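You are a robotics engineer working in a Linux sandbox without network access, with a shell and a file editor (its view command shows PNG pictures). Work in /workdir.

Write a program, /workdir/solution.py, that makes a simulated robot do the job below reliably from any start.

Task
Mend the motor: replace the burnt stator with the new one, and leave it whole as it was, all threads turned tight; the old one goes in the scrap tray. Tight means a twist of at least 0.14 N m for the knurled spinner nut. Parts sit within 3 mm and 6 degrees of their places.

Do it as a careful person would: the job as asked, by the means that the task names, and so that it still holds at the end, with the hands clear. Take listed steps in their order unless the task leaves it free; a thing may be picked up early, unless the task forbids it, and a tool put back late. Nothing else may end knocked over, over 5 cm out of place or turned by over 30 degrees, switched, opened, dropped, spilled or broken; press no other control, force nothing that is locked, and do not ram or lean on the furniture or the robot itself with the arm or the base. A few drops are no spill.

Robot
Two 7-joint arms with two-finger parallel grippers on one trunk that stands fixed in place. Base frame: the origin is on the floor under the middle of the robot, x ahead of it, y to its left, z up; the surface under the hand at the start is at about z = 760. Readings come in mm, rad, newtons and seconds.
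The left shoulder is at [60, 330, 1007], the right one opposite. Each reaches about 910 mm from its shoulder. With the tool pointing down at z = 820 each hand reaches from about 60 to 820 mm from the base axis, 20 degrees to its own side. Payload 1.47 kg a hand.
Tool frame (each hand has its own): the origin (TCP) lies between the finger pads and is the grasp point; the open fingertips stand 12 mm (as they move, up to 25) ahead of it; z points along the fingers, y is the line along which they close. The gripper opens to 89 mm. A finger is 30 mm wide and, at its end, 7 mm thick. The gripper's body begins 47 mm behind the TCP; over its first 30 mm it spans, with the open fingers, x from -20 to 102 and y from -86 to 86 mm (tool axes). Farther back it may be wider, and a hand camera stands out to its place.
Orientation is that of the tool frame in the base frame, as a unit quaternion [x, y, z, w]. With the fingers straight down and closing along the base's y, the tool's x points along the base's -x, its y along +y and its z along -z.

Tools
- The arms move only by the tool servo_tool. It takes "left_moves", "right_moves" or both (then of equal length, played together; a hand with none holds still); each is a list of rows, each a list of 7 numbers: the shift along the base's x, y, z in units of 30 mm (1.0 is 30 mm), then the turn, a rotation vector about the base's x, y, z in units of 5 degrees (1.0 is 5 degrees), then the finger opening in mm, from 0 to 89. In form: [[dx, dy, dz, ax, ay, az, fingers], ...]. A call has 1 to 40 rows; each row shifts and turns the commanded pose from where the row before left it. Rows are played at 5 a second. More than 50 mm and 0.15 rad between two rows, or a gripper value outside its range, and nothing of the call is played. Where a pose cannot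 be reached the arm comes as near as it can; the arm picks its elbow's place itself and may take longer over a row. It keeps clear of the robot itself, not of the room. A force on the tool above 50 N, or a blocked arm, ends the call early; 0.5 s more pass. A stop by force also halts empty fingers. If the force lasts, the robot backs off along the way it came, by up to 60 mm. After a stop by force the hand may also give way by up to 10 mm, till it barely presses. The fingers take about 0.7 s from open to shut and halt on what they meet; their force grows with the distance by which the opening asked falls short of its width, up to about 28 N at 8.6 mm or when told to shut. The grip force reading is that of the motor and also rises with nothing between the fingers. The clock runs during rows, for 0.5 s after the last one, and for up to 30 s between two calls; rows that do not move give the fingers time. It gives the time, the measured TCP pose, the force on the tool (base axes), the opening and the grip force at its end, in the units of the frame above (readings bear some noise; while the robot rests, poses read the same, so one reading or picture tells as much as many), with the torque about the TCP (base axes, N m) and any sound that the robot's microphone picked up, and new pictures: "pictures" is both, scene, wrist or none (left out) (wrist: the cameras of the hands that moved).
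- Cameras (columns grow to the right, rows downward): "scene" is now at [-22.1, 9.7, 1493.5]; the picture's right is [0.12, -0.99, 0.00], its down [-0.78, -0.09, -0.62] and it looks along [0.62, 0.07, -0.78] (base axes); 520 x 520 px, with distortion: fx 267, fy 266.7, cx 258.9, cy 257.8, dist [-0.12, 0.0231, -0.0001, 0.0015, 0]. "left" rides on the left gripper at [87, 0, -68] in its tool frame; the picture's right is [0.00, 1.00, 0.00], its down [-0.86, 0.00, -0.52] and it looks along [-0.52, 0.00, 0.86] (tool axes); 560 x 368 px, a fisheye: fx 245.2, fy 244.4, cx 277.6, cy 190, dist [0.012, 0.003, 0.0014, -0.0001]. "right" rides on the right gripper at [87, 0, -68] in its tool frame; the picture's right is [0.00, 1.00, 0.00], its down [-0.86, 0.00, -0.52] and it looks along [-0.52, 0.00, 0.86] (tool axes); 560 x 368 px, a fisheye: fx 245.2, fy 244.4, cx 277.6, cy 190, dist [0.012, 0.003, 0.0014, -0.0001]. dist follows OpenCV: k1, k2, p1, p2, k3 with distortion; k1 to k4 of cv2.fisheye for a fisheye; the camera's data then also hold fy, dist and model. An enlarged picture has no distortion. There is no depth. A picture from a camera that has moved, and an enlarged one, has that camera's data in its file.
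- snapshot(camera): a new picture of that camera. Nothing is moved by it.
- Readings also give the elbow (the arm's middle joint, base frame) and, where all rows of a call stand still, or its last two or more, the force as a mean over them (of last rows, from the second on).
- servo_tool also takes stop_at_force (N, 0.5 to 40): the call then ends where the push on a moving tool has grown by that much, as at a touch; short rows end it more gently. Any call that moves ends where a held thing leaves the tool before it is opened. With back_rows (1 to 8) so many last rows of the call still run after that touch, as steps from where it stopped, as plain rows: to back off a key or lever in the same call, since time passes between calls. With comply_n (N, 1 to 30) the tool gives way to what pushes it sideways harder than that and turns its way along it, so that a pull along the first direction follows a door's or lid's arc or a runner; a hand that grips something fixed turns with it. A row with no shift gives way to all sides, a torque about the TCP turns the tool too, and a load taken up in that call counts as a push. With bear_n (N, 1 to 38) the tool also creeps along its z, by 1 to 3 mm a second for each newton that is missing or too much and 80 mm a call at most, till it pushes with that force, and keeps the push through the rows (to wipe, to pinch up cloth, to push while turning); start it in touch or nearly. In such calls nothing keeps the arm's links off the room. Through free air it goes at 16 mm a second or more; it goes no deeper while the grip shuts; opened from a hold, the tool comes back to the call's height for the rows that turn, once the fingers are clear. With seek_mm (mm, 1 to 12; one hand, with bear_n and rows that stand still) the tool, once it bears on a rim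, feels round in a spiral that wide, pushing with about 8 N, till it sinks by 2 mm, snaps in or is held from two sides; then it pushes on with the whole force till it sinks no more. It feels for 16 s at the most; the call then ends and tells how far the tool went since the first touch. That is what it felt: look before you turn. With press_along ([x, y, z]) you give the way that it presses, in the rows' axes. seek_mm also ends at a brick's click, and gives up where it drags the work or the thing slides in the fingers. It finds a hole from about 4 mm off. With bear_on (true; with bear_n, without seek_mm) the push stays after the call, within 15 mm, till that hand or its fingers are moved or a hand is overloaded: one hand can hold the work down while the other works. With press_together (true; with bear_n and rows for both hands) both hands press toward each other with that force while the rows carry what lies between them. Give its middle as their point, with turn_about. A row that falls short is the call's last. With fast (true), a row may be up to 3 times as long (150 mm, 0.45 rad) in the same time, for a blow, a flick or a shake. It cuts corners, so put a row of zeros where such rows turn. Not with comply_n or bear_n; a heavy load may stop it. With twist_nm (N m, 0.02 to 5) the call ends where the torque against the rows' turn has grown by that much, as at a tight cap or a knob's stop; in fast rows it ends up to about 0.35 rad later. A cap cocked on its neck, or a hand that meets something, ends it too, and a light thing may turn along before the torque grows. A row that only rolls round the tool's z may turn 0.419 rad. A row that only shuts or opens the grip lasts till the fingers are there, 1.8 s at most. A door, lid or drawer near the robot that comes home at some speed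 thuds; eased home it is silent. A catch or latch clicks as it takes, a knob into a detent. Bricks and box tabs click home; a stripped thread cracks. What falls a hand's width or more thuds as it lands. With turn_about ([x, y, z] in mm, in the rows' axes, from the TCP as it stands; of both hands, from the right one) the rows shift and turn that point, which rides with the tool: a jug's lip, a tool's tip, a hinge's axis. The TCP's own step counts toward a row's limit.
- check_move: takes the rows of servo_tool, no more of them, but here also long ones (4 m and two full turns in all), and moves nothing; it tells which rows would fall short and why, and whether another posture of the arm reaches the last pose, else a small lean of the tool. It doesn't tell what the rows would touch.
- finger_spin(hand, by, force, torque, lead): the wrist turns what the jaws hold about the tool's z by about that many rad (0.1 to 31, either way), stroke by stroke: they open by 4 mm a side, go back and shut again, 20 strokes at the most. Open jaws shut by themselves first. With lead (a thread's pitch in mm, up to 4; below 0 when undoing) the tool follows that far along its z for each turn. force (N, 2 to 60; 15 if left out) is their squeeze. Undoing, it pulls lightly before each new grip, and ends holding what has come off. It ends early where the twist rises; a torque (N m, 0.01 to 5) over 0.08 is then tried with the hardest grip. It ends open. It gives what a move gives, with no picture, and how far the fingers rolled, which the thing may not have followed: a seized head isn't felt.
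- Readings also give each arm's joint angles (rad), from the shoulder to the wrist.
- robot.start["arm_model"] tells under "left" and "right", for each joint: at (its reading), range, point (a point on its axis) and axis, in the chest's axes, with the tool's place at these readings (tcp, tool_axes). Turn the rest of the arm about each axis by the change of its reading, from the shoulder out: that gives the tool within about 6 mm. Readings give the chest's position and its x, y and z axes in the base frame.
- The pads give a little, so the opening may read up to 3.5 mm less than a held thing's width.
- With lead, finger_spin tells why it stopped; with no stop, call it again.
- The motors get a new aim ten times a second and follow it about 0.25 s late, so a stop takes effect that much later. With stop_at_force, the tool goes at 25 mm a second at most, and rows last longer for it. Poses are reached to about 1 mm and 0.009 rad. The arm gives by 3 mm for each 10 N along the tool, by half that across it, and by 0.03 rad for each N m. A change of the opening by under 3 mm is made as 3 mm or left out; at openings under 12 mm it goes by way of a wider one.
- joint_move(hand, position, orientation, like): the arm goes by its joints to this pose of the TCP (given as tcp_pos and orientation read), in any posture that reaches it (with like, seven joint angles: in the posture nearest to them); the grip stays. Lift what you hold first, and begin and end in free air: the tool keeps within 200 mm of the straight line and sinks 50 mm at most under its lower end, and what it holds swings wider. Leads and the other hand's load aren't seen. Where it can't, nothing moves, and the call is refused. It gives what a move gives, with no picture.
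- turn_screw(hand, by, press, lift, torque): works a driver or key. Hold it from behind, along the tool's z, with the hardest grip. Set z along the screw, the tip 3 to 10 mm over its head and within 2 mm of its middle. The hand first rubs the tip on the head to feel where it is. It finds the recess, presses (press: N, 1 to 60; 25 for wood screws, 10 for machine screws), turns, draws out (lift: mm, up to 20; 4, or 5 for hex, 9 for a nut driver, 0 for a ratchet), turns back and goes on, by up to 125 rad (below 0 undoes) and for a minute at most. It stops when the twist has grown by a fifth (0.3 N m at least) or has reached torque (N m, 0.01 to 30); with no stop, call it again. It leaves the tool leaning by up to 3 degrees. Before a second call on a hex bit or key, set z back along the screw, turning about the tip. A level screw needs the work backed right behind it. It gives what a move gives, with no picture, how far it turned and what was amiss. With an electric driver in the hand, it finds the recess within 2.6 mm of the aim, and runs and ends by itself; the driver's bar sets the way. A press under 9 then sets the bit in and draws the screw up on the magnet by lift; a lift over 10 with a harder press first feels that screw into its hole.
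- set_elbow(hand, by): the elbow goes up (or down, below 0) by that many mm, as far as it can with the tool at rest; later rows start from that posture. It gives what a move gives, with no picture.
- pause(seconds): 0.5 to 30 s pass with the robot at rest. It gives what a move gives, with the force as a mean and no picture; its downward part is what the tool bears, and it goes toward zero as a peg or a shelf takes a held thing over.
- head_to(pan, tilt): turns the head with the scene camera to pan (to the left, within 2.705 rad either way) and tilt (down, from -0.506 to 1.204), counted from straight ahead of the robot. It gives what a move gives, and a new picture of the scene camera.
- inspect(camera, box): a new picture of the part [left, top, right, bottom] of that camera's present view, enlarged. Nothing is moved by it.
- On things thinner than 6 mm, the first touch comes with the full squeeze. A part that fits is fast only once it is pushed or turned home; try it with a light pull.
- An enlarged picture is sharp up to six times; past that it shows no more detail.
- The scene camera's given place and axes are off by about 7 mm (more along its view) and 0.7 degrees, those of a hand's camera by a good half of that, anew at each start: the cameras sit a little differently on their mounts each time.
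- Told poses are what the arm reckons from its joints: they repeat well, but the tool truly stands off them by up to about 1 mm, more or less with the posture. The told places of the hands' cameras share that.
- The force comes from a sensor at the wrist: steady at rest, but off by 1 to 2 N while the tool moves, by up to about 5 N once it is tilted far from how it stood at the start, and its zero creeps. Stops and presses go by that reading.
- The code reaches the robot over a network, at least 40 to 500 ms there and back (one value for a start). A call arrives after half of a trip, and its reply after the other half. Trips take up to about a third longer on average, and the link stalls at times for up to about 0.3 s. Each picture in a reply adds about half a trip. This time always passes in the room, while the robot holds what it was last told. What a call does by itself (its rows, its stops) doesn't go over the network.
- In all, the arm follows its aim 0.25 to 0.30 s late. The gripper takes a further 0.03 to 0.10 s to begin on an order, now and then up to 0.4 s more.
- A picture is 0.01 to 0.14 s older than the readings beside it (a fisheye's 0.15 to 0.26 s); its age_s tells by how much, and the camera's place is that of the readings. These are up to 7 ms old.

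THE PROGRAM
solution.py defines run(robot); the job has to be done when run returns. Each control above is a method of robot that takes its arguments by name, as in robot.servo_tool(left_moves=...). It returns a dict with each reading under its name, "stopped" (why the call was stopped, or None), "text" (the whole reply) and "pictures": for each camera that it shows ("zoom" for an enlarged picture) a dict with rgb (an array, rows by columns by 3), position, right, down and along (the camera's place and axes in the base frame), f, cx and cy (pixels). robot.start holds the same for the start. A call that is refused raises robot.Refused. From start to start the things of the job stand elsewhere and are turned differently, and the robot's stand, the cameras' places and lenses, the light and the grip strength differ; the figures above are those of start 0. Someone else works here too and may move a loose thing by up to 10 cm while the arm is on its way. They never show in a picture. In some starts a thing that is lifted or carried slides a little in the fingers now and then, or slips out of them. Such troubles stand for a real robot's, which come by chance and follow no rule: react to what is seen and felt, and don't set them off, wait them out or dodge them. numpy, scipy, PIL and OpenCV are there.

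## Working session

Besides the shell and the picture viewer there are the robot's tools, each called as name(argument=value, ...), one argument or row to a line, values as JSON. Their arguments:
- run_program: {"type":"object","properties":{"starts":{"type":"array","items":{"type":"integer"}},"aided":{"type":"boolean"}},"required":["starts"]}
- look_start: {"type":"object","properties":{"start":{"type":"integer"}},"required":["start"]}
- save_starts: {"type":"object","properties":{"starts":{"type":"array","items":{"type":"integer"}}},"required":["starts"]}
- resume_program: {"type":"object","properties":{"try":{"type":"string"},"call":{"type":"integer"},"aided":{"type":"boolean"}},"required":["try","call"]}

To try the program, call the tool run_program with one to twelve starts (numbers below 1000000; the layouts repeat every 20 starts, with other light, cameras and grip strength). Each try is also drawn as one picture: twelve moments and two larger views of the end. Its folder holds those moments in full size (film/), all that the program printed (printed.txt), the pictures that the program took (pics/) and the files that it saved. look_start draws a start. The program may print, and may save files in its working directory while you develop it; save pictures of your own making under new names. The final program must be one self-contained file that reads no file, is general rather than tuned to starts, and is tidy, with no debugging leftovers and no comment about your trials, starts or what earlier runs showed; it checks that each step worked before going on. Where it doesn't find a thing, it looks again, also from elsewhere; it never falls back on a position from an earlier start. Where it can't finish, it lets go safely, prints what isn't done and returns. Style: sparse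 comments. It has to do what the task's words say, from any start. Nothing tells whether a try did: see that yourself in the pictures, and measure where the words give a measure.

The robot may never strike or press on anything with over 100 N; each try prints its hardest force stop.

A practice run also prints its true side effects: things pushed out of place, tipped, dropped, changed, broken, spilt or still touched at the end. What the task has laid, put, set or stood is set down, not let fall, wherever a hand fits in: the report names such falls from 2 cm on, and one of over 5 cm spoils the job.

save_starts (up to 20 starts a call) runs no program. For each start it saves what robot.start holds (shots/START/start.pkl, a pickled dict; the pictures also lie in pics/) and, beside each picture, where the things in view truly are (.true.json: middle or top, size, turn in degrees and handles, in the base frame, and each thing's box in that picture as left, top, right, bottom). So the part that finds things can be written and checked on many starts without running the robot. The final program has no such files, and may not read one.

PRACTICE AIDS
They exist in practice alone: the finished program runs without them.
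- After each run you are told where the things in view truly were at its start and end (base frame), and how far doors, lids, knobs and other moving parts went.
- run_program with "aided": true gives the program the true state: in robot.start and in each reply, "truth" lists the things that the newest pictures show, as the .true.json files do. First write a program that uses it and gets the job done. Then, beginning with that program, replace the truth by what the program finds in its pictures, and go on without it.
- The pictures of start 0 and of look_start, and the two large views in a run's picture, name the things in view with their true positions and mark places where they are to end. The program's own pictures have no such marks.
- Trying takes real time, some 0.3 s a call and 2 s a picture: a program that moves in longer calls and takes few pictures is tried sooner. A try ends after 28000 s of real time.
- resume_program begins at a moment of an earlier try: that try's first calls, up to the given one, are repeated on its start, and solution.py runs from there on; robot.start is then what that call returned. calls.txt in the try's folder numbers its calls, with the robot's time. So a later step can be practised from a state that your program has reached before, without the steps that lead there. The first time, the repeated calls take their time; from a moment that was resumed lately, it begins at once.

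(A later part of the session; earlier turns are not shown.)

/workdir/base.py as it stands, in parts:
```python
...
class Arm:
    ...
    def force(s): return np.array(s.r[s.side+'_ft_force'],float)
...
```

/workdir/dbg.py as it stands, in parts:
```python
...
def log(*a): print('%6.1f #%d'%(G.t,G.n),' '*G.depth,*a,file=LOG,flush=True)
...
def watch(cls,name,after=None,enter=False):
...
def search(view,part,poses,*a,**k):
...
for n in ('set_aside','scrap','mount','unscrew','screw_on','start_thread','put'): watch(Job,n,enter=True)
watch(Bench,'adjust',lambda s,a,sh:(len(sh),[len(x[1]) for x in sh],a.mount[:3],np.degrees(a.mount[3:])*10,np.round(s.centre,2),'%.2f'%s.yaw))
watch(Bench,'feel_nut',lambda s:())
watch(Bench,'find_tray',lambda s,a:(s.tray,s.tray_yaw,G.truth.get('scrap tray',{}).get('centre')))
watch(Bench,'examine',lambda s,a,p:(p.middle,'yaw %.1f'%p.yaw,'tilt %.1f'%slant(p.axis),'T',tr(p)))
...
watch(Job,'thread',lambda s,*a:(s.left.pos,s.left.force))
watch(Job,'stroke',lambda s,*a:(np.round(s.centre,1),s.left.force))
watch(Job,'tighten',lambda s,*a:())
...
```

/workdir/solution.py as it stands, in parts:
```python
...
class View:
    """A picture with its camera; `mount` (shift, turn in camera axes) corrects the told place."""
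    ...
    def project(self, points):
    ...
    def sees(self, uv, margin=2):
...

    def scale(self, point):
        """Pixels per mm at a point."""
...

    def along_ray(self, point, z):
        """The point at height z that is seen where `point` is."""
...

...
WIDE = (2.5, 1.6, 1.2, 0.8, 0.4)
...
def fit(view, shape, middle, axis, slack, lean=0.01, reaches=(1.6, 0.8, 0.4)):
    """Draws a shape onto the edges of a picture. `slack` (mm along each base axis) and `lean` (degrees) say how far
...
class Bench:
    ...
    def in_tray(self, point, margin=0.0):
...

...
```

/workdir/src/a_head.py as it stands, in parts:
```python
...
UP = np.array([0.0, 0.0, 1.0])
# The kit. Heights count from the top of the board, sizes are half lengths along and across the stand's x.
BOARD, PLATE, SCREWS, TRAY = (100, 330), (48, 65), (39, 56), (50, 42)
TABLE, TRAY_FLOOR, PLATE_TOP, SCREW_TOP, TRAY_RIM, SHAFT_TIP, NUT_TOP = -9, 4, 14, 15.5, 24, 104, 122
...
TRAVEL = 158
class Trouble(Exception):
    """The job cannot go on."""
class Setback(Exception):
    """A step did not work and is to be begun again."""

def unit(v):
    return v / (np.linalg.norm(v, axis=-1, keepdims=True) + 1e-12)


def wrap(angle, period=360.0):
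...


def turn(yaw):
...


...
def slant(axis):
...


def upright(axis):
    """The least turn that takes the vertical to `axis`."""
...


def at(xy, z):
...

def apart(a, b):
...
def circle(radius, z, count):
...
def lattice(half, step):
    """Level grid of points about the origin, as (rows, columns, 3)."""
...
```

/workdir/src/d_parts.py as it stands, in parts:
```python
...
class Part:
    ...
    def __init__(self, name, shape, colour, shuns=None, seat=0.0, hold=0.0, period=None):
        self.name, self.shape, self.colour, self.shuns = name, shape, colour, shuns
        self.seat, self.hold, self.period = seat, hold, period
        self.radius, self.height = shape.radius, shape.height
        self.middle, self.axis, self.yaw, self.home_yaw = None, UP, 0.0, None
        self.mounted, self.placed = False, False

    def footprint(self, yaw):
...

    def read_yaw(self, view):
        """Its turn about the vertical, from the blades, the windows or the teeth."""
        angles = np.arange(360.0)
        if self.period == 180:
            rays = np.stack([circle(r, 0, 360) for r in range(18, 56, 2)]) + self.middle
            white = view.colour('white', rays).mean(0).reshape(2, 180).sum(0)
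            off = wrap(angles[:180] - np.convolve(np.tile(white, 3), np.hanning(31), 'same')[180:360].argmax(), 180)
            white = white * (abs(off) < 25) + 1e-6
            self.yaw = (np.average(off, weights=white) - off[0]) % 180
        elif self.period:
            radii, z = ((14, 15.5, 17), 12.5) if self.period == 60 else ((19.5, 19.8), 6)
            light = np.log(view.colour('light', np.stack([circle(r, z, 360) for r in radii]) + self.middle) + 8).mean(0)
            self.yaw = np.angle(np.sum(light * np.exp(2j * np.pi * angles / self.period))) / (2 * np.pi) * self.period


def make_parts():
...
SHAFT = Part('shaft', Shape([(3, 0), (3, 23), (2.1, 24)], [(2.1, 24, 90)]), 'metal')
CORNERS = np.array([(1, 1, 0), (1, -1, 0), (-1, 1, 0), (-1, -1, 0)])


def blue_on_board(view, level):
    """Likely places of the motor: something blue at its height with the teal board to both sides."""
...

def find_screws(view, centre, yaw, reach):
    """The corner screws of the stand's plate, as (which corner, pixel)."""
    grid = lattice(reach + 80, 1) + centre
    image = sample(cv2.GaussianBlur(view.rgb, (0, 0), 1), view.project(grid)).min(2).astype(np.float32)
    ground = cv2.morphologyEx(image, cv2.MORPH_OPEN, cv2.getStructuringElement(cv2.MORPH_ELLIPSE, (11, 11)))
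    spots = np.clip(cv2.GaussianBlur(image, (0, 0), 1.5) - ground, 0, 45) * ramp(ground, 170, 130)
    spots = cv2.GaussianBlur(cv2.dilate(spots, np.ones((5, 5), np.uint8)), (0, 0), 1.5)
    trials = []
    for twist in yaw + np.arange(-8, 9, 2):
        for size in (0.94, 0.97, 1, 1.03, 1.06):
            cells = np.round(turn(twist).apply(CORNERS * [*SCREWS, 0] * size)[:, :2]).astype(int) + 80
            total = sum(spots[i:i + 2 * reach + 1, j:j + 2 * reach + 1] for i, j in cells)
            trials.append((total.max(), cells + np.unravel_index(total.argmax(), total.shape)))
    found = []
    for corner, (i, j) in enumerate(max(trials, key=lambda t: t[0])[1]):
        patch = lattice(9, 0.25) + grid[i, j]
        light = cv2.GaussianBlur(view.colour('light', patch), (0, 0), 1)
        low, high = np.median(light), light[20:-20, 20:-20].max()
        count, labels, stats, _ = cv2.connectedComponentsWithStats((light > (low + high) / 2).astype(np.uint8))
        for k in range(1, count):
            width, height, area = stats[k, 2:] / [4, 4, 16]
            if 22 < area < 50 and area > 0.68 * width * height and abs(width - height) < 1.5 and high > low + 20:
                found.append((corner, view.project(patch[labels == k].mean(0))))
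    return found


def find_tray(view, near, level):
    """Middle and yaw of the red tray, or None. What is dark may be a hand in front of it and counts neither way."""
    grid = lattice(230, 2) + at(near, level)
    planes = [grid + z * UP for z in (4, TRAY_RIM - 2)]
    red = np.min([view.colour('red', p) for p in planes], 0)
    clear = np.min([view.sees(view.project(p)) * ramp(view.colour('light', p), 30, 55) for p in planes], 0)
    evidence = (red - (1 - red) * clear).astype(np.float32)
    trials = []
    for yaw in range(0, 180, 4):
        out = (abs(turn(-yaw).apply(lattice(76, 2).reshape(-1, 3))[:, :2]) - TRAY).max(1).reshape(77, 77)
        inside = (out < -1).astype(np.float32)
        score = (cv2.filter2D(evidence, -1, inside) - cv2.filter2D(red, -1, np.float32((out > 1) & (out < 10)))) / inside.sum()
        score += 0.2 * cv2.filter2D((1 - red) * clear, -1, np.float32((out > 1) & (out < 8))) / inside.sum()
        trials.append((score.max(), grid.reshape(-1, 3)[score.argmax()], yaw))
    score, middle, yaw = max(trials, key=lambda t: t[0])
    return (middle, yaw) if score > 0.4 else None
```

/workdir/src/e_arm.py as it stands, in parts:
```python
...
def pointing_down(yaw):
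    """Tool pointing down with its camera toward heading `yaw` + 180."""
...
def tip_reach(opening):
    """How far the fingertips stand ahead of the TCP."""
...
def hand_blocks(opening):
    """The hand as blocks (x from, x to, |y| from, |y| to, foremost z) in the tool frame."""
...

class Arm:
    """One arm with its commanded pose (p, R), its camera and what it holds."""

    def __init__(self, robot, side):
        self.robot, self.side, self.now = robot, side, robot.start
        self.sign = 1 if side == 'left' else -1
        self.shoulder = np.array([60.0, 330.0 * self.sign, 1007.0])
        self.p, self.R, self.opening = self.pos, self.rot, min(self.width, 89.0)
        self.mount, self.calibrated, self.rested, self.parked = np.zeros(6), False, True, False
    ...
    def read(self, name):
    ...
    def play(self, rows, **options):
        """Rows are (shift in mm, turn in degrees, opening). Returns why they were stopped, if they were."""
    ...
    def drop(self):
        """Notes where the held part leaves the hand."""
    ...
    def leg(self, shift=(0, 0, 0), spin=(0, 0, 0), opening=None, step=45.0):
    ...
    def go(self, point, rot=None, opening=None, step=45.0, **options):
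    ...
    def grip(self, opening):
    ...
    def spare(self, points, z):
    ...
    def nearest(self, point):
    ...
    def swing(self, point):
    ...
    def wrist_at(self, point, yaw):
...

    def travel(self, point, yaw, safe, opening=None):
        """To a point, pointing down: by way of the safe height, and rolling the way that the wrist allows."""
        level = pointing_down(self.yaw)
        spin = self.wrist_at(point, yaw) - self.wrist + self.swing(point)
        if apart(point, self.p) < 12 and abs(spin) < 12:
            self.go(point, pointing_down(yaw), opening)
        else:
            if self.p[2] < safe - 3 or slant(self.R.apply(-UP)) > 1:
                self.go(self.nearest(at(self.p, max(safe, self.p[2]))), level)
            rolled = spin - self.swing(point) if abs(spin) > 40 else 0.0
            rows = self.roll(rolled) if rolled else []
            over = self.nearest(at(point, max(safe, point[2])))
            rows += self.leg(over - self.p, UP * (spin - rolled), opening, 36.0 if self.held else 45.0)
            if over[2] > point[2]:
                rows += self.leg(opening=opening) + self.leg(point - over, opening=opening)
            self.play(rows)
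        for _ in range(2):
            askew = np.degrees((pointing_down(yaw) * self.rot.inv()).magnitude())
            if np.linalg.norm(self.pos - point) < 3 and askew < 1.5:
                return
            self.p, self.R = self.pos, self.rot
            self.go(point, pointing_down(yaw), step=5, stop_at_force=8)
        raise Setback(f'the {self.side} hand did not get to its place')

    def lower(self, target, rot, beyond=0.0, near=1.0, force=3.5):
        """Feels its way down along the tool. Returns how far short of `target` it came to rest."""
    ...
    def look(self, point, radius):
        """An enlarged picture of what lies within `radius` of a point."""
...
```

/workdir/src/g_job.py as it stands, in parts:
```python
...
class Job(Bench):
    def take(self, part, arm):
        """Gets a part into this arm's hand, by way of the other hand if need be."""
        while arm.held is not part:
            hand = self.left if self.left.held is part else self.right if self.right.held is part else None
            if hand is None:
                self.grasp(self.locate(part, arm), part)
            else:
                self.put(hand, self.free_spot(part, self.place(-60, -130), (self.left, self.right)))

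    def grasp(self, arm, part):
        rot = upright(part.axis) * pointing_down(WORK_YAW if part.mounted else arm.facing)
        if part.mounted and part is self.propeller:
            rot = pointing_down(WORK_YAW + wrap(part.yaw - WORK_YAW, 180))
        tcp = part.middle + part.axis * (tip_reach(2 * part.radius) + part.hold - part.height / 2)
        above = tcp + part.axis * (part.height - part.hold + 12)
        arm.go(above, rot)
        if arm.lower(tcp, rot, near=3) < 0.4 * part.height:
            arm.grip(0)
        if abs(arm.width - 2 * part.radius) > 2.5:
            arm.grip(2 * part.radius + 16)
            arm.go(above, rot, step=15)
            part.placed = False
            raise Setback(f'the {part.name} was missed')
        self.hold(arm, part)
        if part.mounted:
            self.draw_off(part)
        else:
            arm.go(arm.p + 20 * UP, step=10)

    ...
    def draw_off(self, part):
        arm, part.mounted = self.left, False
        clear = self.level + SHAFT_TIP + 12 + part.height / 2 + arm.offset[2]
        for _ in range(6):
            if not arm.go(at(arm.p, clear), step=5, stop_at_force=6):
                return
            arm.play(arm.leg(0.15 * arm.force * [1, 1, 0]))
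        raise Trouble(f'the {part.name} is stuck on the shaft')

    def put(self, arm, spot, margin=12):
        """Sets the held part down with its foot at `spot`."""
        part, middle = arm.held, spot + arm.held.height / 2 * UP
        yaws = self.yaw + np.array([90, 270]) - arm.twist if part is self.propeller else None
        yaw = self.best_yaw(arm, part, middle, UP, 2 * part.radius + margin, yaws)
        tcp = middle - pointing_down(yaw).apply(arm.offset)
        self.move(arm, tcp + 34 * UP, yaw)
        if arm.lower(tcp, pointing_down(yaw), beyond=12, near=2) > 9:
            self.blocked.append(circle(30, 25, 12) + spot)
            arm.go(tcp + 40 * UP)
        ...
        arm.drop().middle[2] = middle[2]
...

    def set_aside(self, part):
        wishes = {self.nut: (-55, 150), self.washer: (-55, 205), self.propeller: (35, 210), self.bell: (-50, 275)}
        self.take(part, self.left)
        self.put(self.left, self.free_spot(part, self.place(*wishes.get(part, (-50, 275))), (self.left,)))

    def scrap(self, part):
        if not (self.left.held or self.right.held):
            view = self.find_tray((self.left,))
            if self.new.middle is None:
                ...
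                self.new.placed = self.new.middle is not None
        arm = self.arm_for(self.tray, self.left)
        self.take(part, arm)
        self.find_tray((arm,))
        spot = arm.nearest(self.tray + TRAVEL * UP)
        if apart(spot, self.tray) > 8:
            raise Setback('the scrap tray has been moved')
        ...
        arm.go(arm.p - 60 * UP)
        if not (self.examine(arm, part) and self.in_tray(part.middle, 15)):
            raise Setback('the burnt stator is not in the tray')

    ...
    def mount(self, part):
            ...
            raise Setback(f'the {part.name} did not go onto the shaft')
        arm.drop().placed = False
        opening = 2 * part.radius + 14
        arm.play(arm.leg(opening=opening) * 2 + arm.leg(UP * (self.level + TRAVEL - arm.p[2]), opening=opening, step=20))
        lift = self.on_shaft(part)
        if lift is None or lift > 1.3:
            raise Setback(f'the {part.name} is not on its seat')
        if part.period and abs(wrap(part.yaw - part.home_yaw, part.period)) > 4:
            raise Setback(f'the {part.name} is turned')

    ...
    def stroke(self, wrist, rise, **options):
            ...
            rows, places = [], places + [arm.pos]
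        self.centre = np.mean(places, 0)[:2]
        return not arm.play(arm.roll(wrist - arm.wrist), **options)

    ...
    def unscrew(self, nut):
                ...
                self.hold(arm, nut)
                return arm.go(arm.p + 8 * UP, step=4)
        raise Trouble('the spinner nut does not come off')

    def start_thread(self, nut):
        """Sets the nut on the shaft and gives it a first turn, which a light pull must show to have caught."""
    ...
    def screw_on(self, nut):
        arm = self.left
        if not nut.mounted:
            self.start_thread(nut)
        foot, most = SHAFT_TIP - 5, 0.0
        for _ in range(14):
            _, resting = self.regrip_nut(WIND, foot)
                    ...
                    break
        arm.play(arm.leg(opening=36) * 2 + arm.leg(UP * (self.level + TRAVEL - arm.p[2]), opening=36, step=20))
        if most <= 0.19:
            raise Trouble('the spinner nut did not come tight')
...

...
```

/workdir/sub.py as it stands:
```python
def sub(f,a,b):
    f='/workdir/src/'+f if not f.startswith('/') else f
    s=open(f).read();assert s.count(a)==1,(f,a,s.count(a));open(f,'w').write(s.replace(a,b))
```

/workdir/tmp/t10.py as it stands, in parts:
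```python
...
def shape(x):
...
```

```bash
cd /workdir && cp -r src src_v19 && cp dbg.py dbg_v19.py && python - <<'EOF'
from sub import sub
sub('a_head.py','''def unit(v):''','''class Frame:
    """A level rectangle, given by its middle, its yaw and its half lengths."""

    def __init__(self, middle, yaw, half):
        self.middle, self.yaw, self.half = np.array(middle, float), yaw, np.array(half)

    def carry(self, points):
        return turn(self.yaw).apply(points) + self.middle

    def place(self, x, y):
        return self.carry([x, y, 0])

    def local(self, points):
        return turn(-self.yaw).apply(points - self.middle)

    def covers(self, points, margin=0.0):
        return (abs(self.local(points)[..., :2]) < self.half + margin).all(-1)


def unit(v):''')
sub('d_parts.py','''CORNERS = np.array([(1, 1, 0), (1, -1, 0), (-1, 1, 0), (-1, -1, 0)])
''','''SCREWS = np.array([(x, y, SCREW_TOP) for x in (39, -39) for y in (56, -56)])
''')
sub('a_head.py','BOARD, PLATE, SCREWS, TRAY = (100, 330), (48, 65), (39, 56), (50, 42)','BOARD, PLATE, TRAY = (100, 330), (48, 65), (50, 42)')
sub('d_parts.py','''def find_screws(view, centre, yaw, reach):
    """The corner screws of the stand's plate, as (which corner, pixel)."""
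    grid = lattice(reach + 80, 1) + centre
''','''def find_screws(view, stand, reach):
    """The corner screws of the stand's plate, as (which corner, point)."""
    grid = lattice(reach + 80, 1) + stand.middle + SCREW_TOP * UP
''')
sub('d_parts.py','for twist in yaw + np.arange','for twist in stand.yaw + np.arange')
sub('d_parts.py','apply(CORNERS * [*SCREWS, 0] * size)','apply(SCREWS * size)')
sub('d_parts.py','found.append((corner, view.project(patch[labels == k].mean(0))))','found.append((corner, patch[labels == k].mean(0)))')
sub('d_parts.py','''def find_tray(view, near, level):
    """Middle and yaw of the red tray, or None. What is dark may be a hand in front of it and counts neither way."""
    grid = lattice(230, 2) + at(near, level)
''','''def find_tray(view, near):
    """The frame of the red tray, or None. What is dark may be a hand in front of it and counts neither way."""
    grid = lattice(230, 2) + near
''')
sub('d_parts.py','return (middle, yaw) if score > 0.4 else None','return Frame(middle, yaw, TRAY) if score > 0.4 else None')
sub('d_parts.py','''    def read_yaw(self, view):''','''    def top(self):
        return self.footprint(self.yaw) + self.middle + self.height / 2 * UP

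    def grip_point(self, middle, axis):
        return middle + axis * (tip_reach(2 * self.radius) + self.hold - self.height / 2)

    def read_yaw(self, view):''')
sub('d_parts.py','''        self.radius, self.height = shape.radius, shape.height
''','''        self.radius, self.height, self.opening = shape.radius, shape.height, 2 * shape.radius + 16
''')
sub('e_arm.py','''class Arm:''','''def room(points, tcp, rot, opening):
    """How far, sideways, the hand stays from these points on its way down to that pose."""
    blocks = hand_blocks(opening)
    x, y, z = rot.inv().apply(points - tcp).T[:, :, None]
    dx = np.maximum(blocks[:, 0] - x, x - blocks[:, 1])
    dy = np.maximum(blocks[:, 2] - abs(y), abs(y) - blocks[:, 3])
    return np.where(z < blocks[:, 4], np.maximum(dx, dy), 99).min()


class Arm:''')
sub('e_arm.py','''    def travel(self, point, yaw, safe, opening=None):
        """To a point, pointing down: by way of the safe height, and rolling the way that the wrist allows."""
''','''    def travel(self, point, yaw, safe, opening=None, wary=False):
        """To a point, pointing down: by way of the safe height, and rolling the way that the wrist allows.
        A wary hand feels its way down from there."""
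''')
sub('e_arm.py','''        if apart(point, self.p) < 12 and abs(spin) < 12:''','''        if apart(point, self.p) < 12 and abs(spin) < 12 and not wary:''')
sub('e_arm.py','''            if over[2] > point[2]:''','''            if over[2] > point[2] and not wary:''')
EOF
cat > src/f_bench.py <<'EOF'


# ---------------------------------------------------------------- knowing the bench

WORK_YAW = 270


class Bench:
    """Finds the stand, the tray and the parts, and keeps track of them."""

    def __init__(self, robot):
        self.robot, self.left, self.right = robot, Arm(robot, 'left'), Arm(robot, 'right')
        self.parts = self.nut, self.washer, self.propeller, self.bell, self.burnt, self.new = make_parts()
        self.level, self.stand, self.board, self.tray, self.blocked = 760.0 - TABLE, None, None, None, []

    def shaft(self, height):
        return self.stand.middle + height * UP

    def move(self, arm, point, yaw, opening=None, wary=False):
        arm.travel(point, yaw, self.level + TRAVEL, opening, wary)

    def park(self, arm):
        if not arm.parked:
            point = np.array([330.0, 450.0 * arm.sign, self.level + 310])
            self.move(arm, point, arm.yaw + arm.swing(point) + np.clip(arm.wrist, -130, 130) - arm.wrist)
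            arm.parked = True

    def use(self, arm):
        """Clears the other arm away and makes sure that this arm's camera is calibrated."""
        self.park(self.right if arm is self.left else self.left)
        if not arm.calibrated and not self.view_screws(arm, ((90, 225), (130, 165), (180, 200), (110, 190)), 2):
            raise Trouble(f'the {arm.side} camera could not be calibrated')
        return arm

    def arm_for(self, point, wish):
        z = self.level + TRAVEL
        return wish if wish.spare(point, z) > 0 else max(self.left, self.right, key=lambda arm: arm.spare(point, z))

    def sightings_of_motor(self):
        for camera in ('left', 'scene', 'right'):
            yield from blue_on_board(View(self.robot.start['pictures'][camera]), self.level)[:1]
        self.park(self.left)
        for pan in (0.15, 0.6, -0.4):
            yield from blue_on_board(View(self.robot.head_to(pan=pan, tilt=0.85)['pictures']['scene']), self.level)

    def find_stand(self):
        """Finds the stand, and with its screws and a touch of the nut calibrates the left camera."""
        arm = self.left
        self.park(self.right)
        for place in self.sightings_of_motor():
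            self.stand, arm.mount = Frame(place, 0.0, PLATE), np.zeros(6)
            shots = self.view_screws(arm, ((90, 230), (90, 170), (WORK_YAW, TRAVEL), (WORK_YAW, 215), (225, 200)), 3)
            if shots:
                break
        else:
            raise Trouble('the thrust stand was not found')
        self.level = self.stand.middle[2] = self.feel_nut() - NUT_TOP
        self.adjust(arm, shots)
        self.board = Frame(self.stand.middle, self.stand.yaw, BOARD)
        for part in self.parts[:5]:
            part.mounted, part.middle = True, self.shaft(part.seat + part.height / 2)
        self.propeller.read_yaw(shots[-1][0])

    def view_screws(self, arm, poses, needed):
        shots = []
        for k, (yaw, height) in enumerate(poses):
            self.move(arm, arm.nearest(self.shaft(height)), yaw, 80)
            view = arm.look(self.shaft(SCREW_TOP), 90 if shots else 110)
            screws = [(corner, view.project(point)) for corner, point in find_screws(view, self.stand, 35)]
            if len(screws) >= 3 and self.adjust(arm, shots + [(view, screws)]):
                shots.append((view, screws))
            if len(shots) == needed:
                arm.calibrated = True
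                return shots
            if k == 1 and not shots and arm is self.left:
                break
        return None

    def adjust(self, arm, shots):
        """Fits the camera's mount, and for the left arm also the stand's place, to the screws that were seen."""
        start = np.array([0, 0, 0, 0, 0, 0, *self.stand.middle[:2], self.stand.yaw])
        spread = np.array([5, 5, 5, 0.006, 0.006, 0.006] + [100 if arm is self.left else 0.05] * 3)

        def misses(x):
            screws, rows = turn(x[8]).apply(SCREWS) + at(x[6:8], self.level), []
            for view, seen in shots:
                view.place(x[:6])
                rows += [(view.project(screws[k]) - uv) / view.scale(screws[k]) for k, uv in seen]
            return np.append(rows, 0.15 * (x - start) / spread)

        x = least_squares(misses, start, loss='soft_l1', f_scale=0.3, x_scale=np.minimum(spread, 5)).x
        if abs(misses(x)[:-9]).max() > 0.8:
            return False
        arm.mount = x[:6]
        if arm is self.left:
            self.stand = Frame(at(x[6:8], self.level), x[8], PLATE)
        return True

    def feel_nut(self):
        """The height of the nut's top, felt with shut fingers."""
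        arm, top = self.left, self.shaft(NUT_TOP + tip_reach(0))
        self.move(arm, top + 16 * UP, WORK_YAW)
        arm.grip(0)
        resting = arm.force[2]
        for _ in range(4):
            if not arm.go(top - 12 * UP, step=2, stop_at_force=3):
                break
            arm.play(arm.leg(-1.5 * UP))
            if arm.force[2] > resting + 1.5:
                height = arm.pos[2] - tip_reach(0)
                arm.go(top + 16 * UP, pointing_down(WORK_YAW))
                return height
        raise Setback('the top of the spinner nut was not felt')

    def see_stand(self, reach, needed):
        """Whether enough screws of the stand are seen within `reach` of their places. Follows it if it has shifted."""
        screws = find_screws(self.left.look(self.shaft(SCREW_TOP), 75 + reach), self.stand, reach)
        if len(screws) < needed:
            return False
        found = least_squares(lambda x: np.ravel([(turn(x[2]).apply(SCREWS[k]) - point)[:2] + x[:2] for k, point in screws]),
                              [*self.stand.middle[:2], self.stand.yaw])
        if abs(found.fun).max() > 1.5:
            return False
        if apart(found.x, self.stand.middle) > 3:
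            self.stand = Frame(at(found.x, self.level), found.x[2], PLATE)
            for part in self.parts:
                if part.mounted:
                    part.middle = at(found.x, part.middle[2])
        return True

    def over_stand(self, yaw, opening=None):
        """Brings the left hand over the shaft, and makes sure that the stand is still there."""
        arm = self.use(self.left)
        self.move(arm, self.shaft(TRAVEL), yaw, opening)
        if not self.see_stand(5, 2):
            for side in (WORK_YAW, 90, 180):
                self.move(arm, arm.nearest(self.shaft(230)), side)
                if self.see_stand(110, 3):
                    break
            else:
                raise Setback('the thrust stand is not to be seen')
        if np.linalg.norm(arm.p - self.shaft(TRAVEL)) > 3:
            self.move(arm, self.shaft(TRAVEL), yaw)

    def floor(self, point):
        """The height of what a thing at that point would rest on."""
        for frame, height in ((self.tray, TRAY_FLOOR), (self.stand, PLATE_TOP), (self.board, 0)):
            if frame and frame.covers(point):
                return height
        return TABLE

    def obstacles(self, but):
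        """Points on the tops of the things that stand on the board."""
        stand = np.vstack([lattice(PLATE, 8).reshape(-1, 3) + PLATE_TOP * UP, circle(25, 52, 16),
                           circle(10, 25, 8) + [0, -50, 0], circle(4, SHAFT_TIP + 2, 8)])
        points = [self.stand.carry(stand)] + self.blocked
        if self.tray:
            tray = lattice(1, 1 / 8).reshape(-1, 3)
            tray[:, 2] = np.where(abs(tray).max(1) > 0.9, TRAY_RIM + 2, TRAY_FLOOR)
            points.append(self.tray.carry(tray * [*TRAY, 1]))
        return np.vstack(points + [part.top() for part in self.parts if part is not but and (part.placed or part.mounted)])

    def best_yaw(self, arm, part, middle, axis, opening, yaws=None):
        """The way to face a part that leaves the hand most room and keeps it off what stands behind the board.
        Also tells whether that room is ample."""
        tcp, points, choices = part.grip_point(middle, axis), self.obstacles(part), []
        outline = [(x, b[3] * side, 0) for b in hand_blocks(opening) for x in b[:2] for side in (1, -1)]
        for yaw in np.arange(0, 360, 10.0) if yaws is None else yaws:
            rot = upright(axis) * pointing_down(yaw)
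            free = room(points, tcp, rot, opening)
            overhang = self.board.local(tcp + rot.apply(outline))[:, 0].max() - BOARD[0] - 12
            strain = abs(arm.wrist_at(tcp, yaw)) - 145
            score = (min(free, 10) - 0.15 * max(overhang, 0) - 2 * max(strain, 0)
                     - 0.012 * abs(wrap(yaw - WORK_YAW)) - 0.003 * abs(wrap(yaw - arm.yaw)))
            choices.append((score, yaw, free > 5 and overhang < 5 and self.board.covers(middle)))
        return max(choices)[1:]

    def free_spot(self, part, wish, arms):
        """A clear place on the board, near `wish`, that these arms reach."""
        half = np.array(BOARD) - abs(part.footprint(90)).max(0)[:2] - 6
        spots = self.board.carry(lattice(half, 5).reshape(-1, 3))
        for arm in arms:
            spots = spots[arm.spare(spots, self.level + TRAVEL + 20) > 0]
        if not len(spots):
            raise Trouble(f'there is no place for the {part.name}')
        covered = spots[:, None] + part.footprint(self.board.yaw + 90)
        free = cKDTree(self.obstacles(part)[:, :2]).query(covered[..., :2])[0].min(1)
        behind = np.maximum(self.board.local(spots)[:, 0] - 20, 0)
        return spots[np.argmax(np.minimum(free, 28) - 0.06 * apart(spots, wish) - 0.2 * behind)]

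    def viewpoints(self, first, arms):
        """Pictures from above: of the given place, then of the whole board, from two sides each."""
        along = sorted((self.board.place(0, y) for y in (-250, -85, 85, 250)), key=lambda p: apart(p, first))
        for place, yaw in [(first, 270), (first, 90)] + [(p, yaw) for yaw in (270, 90) for p in along]:
            arm = self.arm_for(place, arms[0]) if len(arms) > 1 else arms[0]
            x, y, _ = self.board.local(place)
            point = arm.nearest(self.board.place(min(x, 25), y) + (TRAVEL + 15) * UP)
            if abs(arm.wrist_at(point, yaw)) > 150:
                yaw += 40 if yaw == 90 else -40
            self.move(self.use(arm), point, yaw, None if arm.held else 89)
            yield at(place, self.level), arm.look(at(place, self.level), 150)

    def find_tray(self, arm):
        for place, view in self.viewpoints(self.tray.middle if self.tray else self.board.place(0, -190), (arm,)):
            found = find_tray(view, place)
            if found:
                self.tray = found
                return view
        raise Trouble('the scrap tray was not found')

    def spot(self, part, view, place):
        """Where a part seems to be in a picture from far above, or None."""
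        tiles = lattice(150, 50).reshape(-1, 3) + at(place, self.level)
        tiles = tiles[view.sees(view.project(tiles), -30) & self.board.covers(tiles, 55)]
        poses = [(tile + (self.floor(tile) + part.height / 2) * UP, UP) for tile in tiles]
        taken = [p.middle for p in self.parts if p is not part and (p.placed or p.mounted)]
        if poses:
            fits = search(view, part, poses, lattice(25, 1.6).reshape(-1, 3), 1.6, 6, slack=(3, 3, 1), reaches=(2.5, 1.5))
            for quality, middle, _ in fits:
                behind = self.board.local(middle)[0] > BOARD[0] + 10
                if quality > (0.4 if behind else 0.22) and all(apart(middle, p) > 12 for p in taken):
                    return middle
        return None

    def candidates(self, part, wish):
        if part.placed:
            yield part.middle
        first = self.board.place(0, -130) if part.middle is None else part.middle
        for place, view in self.viewpoints(first, (wish, self.left, self.right)):
            middle = self.spot(part, view, place)
            if middle is not None:
                part.axis = UP
                yield middle

    def examine(self, arm, part):
        """Measures a loose part from close above. False if it is not there."""
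        view = arm.look(part.middle, 62 if part is self.propeller else part.radius + 24)
        shifts = lattice(18, 1.2).reshape(-1, 3)
        quality, middle, axis = search(view, part, [(part.middle, part.axis)], shifts, 1.2, slack=3, lean=4)[0]
        if quality < 0.55 or slant(axis) > 3:
            leans = [unit(UP + d) for d in np.vstack([circle(0.2, 0, 6), circle(0.42, 0, 10)])]
            poses = [(part.middle + z * UP, lean) for lean in leans for z in (-5, 4)]
            leaning = search(view, part, poses, lattice(18, 1.5).reshape(-1, 3), 1.5, 5, slack=4, lean=8, reaches=WIDE)[0]
            if leaning[0] > quality + (0.12 if slant(axis) < 4 else 0.03):
                quality, middle, axis = leaning
        if quality < 0.4:
            return False
        floors = {self.floor(middle + d) for d in circle(0.5 * part.radius, 0, 4)}
        z = min((self.level + f + part.height / 2 for f in floors), key=lambda z: abs(z - middle[2]))
        if slant(axis) < 6 and abs(z - middle[2]) < 5:
            middle, axis, _ = fit(view, part.shape, view.along_ray(middle, z), UP, (3, 3, 0.01))
        part.middle, part.axis, part.placed = middle, axis, True
        part.read_yaw(view)
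        return True

    def on_shaft(self, part):
        """Looks at the motor and notes where the shaft is. Returns how far above its seat the part sits, or None."""
        arm, seated = self.left, part.seat + part.height / 2
        heights = np.arange(0, SHAFT_TIP - part.seat + 1, 0.8)[:, None] * UP
        self.over_stand(WORK_YAW, part.opening)
        for aside in (0, 35):
            if aside:
                self.move(arm, self.shaft(TRAVEL) + [0, aside, 0], WORK_YAW)
            view = arm.look(self.shaft(max(seated + 8, 78)), 62 if part is self.propeller else 40)
            if part is not self.nut:
                poses = [(self.shaft(SHAFT_TIP - SHAFT.height / 2), UP)]
                quality, tip, _ = search(view, SHAFT, poses, lattice(4, 0.5).reshape(-1, 3), 0.5, 5, slack=(2, 2, 0.01))[0]
                if quality > 0.42:
                    self.stand.middle[:2] = tip[:2]
            quality, part.middle, _ = search(view, part, [(self.shaft(seated), UP)], heights, 1.0, slack=(0.8, 0.8, 2))[0]
            part.mounted = quality > 0.35 and apart(part.middle, self.stand.middle) < 2.5
            if part.mounted:
                lift = part.middle[2] - self.level - seated
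                part.read_yaw(view)
                part.middle, part.axis, part.placed = self.shaft(seated + (lift if lift > 1.5 else 0)), UP, False
                if part.home_yaw is None and part is not self.new:
                    part.home_yaw = part.yaw
                return lift
        return None

    def face(self, part, wish):
        """Brings a hand over a loose part, turned as it will grip it. Returns that arm, or None if the part is not there."""
        arm, seen = None, False
        for _ in range(5):
            last, arm = arm, self.arm_for(part.middle, wish)
            yaws = part.yaw + np.array([0, 180]) if part is self.propeller and part.placed else None
            yaw, roomy = self.best_yaw(arm, part, part.middle, part.axis, part.opening, yaws)
            height = part.middle[2] + tip_reach(part.opening) + (48 if part.placed else 70)
            hover = arm.nearest(at(part.middle, height if roomy or seen else self.level + TRAVEL))
            if arm is last and abs(wrap(yaw - arm.facing)) < 11 and np.linalg.norm(arm.p - hover) < 30 and apart(arm.p, hover) < 10:
                arm.facing = yaw
                return arm
            self.move(self.use(arm), hover, yaw, part.opening, not roomy)
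            arm.facing, seen = yaw, self.examine(arm, part)
            if not seen:
                break
        part.placed = False
        return None

    def locate(self, part, wish):
        """Finds a part, on the shaft or loose, and returns the arm that stands over it."""
        last = part.middle
        if part.mounted or (not part.placed and last is not None and apart(last, self.stand.middle) < 70):
            if self.on_shaft(part) is not None:
                return self.left
            part.middle = last
        for part.middle in self.candidates(part, wish):
            arm = self.face(part, wish)
            if arm:
                return arm
        part.middle = last
        raise Trouble(f'the {part.name} was not found')
EOF
python - <<'EOF'
import re
from sub import sub
f='/workdir/src/g_job.py';s=open(f).read()
s=re.sub(r'self\.place\(height=',r'self.shaft(',s)
s=s.replace('self.place(','self.board.place(').replace('self.find_tray((self.left,))','self.find_tray(self.left)').replace('self.find_tray((arm,))','self.find_tray(arm)')
s=s.replace('2 * part.radius + 16','part.opening')
open(f,'w').write(s)
sub('g_job.py','''        tcp = part.middle + part.axis * (tip_reach(2 * part.radius) + part.hold - part.height / 2)
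        above = tcp + part.axis * (part.height - part.hold + 12)
        arm.go(above, rot)
        if arm.lower(tcp, rot, near=3) < 0.4 * part.height:
''','''        tcp = part.grip_point(part.middle, part.axis)
        if part is self.propeller:
            for other in self.parts:
                if other is not part and other.placed and room(other.top(), tcp, rot, part.opening) < 2:
                    return self.set_aside(other)
        above = tcp + part.axis * (part.height - part.hold + 12)
        if not arm.go(above, rot, step=5, stop_at_force=8) and arm.lower(tcp, rot, near=3) < 0.4 * part.height:
''')
sub('g_job.py','''        raise Trouble(f'the {part.name} is stuck on the shaft')''','''        self.let_go(part.opening)
        raise Setback(f'the {part.name} is stuck on the shaft')

    def let_go(self, opening):
        """Leaves what the left hand holds on the shaft and rises."""
        arm = self.left
        if arm.held:
            part = arm.drop()
            part.placed, part.mounted = False, True
        arm.play(arm.leg(opening=opening) * 2 + arm.leg(UP * (self.level + TRAVEL - arm.p[2]), opening=opening, step=20))''')
sub('g_job.py','''        yaws = self.yaw + np.array([90, 270]) - arm.twist if part is self.propeller else None
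        yaw = self.best_yaw(arm, part, middle, UP, 2 * part.radius + margin, yaws)
''','''        yaws = self.board.yaw + np.array([90, 270]) - arm.twist if part is self.propeller else None
        yaw, _ = self.best_yaw(arm, part, middle, UP, 2 * part.radius + margin, yaws)
''')
sub('g_job.py','''{self.nut: (-55, 150), self.washer: (-55, 205), self.propeller: (35, 210), self.bell: (-50, 275)}''','''{self.nut: (5, 160), self.washer: (5, 215), self.propeller: (-60, 210)}''')
sub('g_job.py','wishes.get(part, (-50, 275))','wishes.get(part, (10, 285))')
sub('g_job.py','''        arm = self.arm_for(self.tray, self.left)''','''        arm = self.arm_for(self.tray.middle, self.left)''')
sub('g_job.py','''        spot = arm.nearest(self.tray + TRAVEL * UP)
        if apart(spot, self.tray) > 8:''','''        spot = arm.nearest(self.tray.middle + TRAVEL * UP)
        if apart(spot, self.tray.middle) > 8:''')
sub('g_job.py','self.in_tray(part.middle, 15)','self.tray.covers(part.middle, -15)')
sub('g_job.py','''            self.move(self.use(arm), self.shaft(TRAVEL), yaw)
            if self.regard''','''            self.over_stand(yaw)
            if self.regard''')
sub('g_job.py','''        arm.drop().placed = False
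        opening = 2 * part.radius + 14
        arm.play(arm.leg(opening=opening) * 2 + arm.leg(UP * (self.level + TRAVEL - arm.p[2]), opening=opening, step=20))
        lift = self.on_shaft(part)
        if lift is None or lift > 1.3:''','''        self.let_go(part.opening)
        lift = self.on_shaft(part)
        if lift is None or lift > 1.5:''')
sub('g_job.py','part.period)) > 4:','part.period)) > 3:')
sub('g_job.py','self.centre = np.mean(places, 0)[:2]','self.stand.middle[:2] = np.mean(places, 0)[:2]')
sub('g_job.py','''        self.move(arm, self.shaft(TRAVEL), WORK_YAW, 36)
        for count''','''        if not nut.mounted:
            return
        self.over_stand(WORK_YAW, 36)
        for count''')
sub('g_job.py','''                return arm.go(arm.p + 8 * UP, step=4)''','''                arm.go(arm.p + 8 * UP, step=4)
                return''')
sub('g_job.py','''        if not nut.mounted:
            self.start_thread(nut)
''','''        if nut.mounted:
            self.over_stand(WORK_YAW, 36)
        else:
            self.start_thread(nut)
''')
sub('g_job.py','''        arm.play(arm.leg(opening=36) * 2 + arm.leg(UP * (self.level + TRAVEL - arm.p[2]), opening=36, step=20))
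        if most''','''        self.let_go(36)
        if most''')
s=open('/workdir/dbg.py').read()
s=s.replace('np.round(s.centre,2)','np.round(s.stand.middle[:2],2)').replace('np.round(s.centre,1)','np.round(s.stand.middle[:2],1)').replace("'%.2f'%s.yaw","'%.2f'%s.stand.yaw").replace('(s.tray,s.tray_yaw,','(s.tray.middle,s.tray.yaw,')
s=s.replace("watch(Bench,'feel_nut'","watch(Bench,'see_stand',lambda s,*a:(a,np.round(s.stand.middle[:2],1)))\n_fs=find_screws\ndef find_screws(v,st,r):\n    o=_fs(v,st,r);log('  screws',r,len(o),np.round(np.mean([p-st.carry(SCREWS[k]) for k,p in o],0)[:2],1) if o else '');return o\nwatch(Bench,'feel_nut'")
open('/workdir/dbg.py','w').write(s)
EOF
grep -n "self\.centre\|self\.yaw\|self\.place\|in_tray\|CORNERS" src/*.py; cat src/*.py > tmp/clean.py; python -m pyflakes tmp/clean.py 2>&1 | head; cat src/*.py dbg.py > solution.py; python -c "import ast;ast.parse(open('solution.py').read())"
```

```text
src/a_head.py:29:        self.middle, self.yaw, self.half = np.array(middle, float), yaw, np.array(half)
src/a_head.py:32:        return turn(self.yaw).apply(points) + self.middle
src/a_head.py:38:        return turn(-self.yaw).apply(points - self.middle)
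src/b_view.py:13:        self.place(np.zeros(6) if mount is None else mount)
src/d_parts.py:13:        self.middle, self.axis, self.yaw, self.home_yaw = None, UP, 0.0, None
src/d_parts.py:14:        self.mounted, self.placed = False, False
src/d_parts.py:23:        return self.footprint(self.yaw) + self.middle + self.height / 2 * UP
src/d_parts.py:36:            self.yaw = (np.average(off, weights=white) - off[0]) % 180
src/d_parts.py:40:            self.yaw = np.angle(np.sum(light * np.exp(2j * np.pi * angles / self.period))) / (2 * np.pi) * self.period
src/e_arm.py:89:        part.middle, part.axis, part.yaw = self.pos + self.rot.apply(self.offset), UP, self.yaw + self.twist
src/e_arm.py:136:        return wrap(self.wrist + yaw - self.yaw - self.swing(point))
src/e_arm.py:141:        level = pointing_down(self.yaw)
python3.13: No module named pyflakes
```

```bash
cd /workdir && python - <<'EOF'
from sub import sub
sub('e_arm.py','''        if apart(point, self.p) < 12 and abs(spin) < 12 and not wary:
            self.go(point, pointing_down(yaw), opening)
        else:
''','''        if apart(point, self.p) > 12 or abs(spin) > 12:
''')
sub('e_arm.py','''            self.play(rows)
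        for _ in range(2):
''','''            self.play(rows)
        elif not wary:
            self.go(point, pointing_down(yaw), opening)
        for _ in range(3):
''')
sub('e_arm.py','''            self.go(point, pointing_down(yaw), step=5, stop_at_force=8)
        raise''','''            self.go(point, pointing_down(yaw), opening, step=5, stop_at_force=8)
        raise''')
EOF
sed -n '/def travel/,/raise Setback/p' src/e_arm.py; cat src/*.py dbg.py > solution.py
```

```text
    def travel(self, point, yaw, safe, opening=None, wary=False):
        """To a point, pointing down: by way of the safe height, and rolling the way that the wrist allows.
        A wary hand feels its way down from there."""
        level = pointing_down(self.yaw)
        spin = self.wrist_at(point, yaw) - self.wrist + self.swing(point)
        if apart(point, self.p) > 12 or abs(spin) > 12:
            if self.p[2] < safe - 3 or slant(self.R.apply(-UP)) > 1:
                self.go(self.nearest(at(self.p, max(safe, self.p[2]))), level)
            rolled = spin - self.swing(point) if abs(spin) > 40 else 0.0
            rows = self.roll(rolled) if rolled else []
            over = self.nearest(at(point, max(safe, point[2])))
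            rows += self.leg(over - self.p, UP * (spin - rolled), opening, 36.0 if self.held else 45.0)
            if over[2] > point[2] and not wary:
                rows += self.leg(opening=opening) + self.leg(point - over, opening=opening)
            self.play(rows)
        elif not wary:
            self.go(point, pointing_down(yaw), opening)
        for _ in range(3):
            askew = np.degrees((pointing_down(yaw) * self.rot.inv()).magnitude())
            if np.linalg.norm(self.pos - point) < 3 and askew < 1.5:
                return
            self.p, self.R = self.pos, self.rot
            self.go(point, pointing_down(yaw), opening, step=5, stop_at_force=8)
        raise Setback(f'the {self.side} hand did not get to its place')
```

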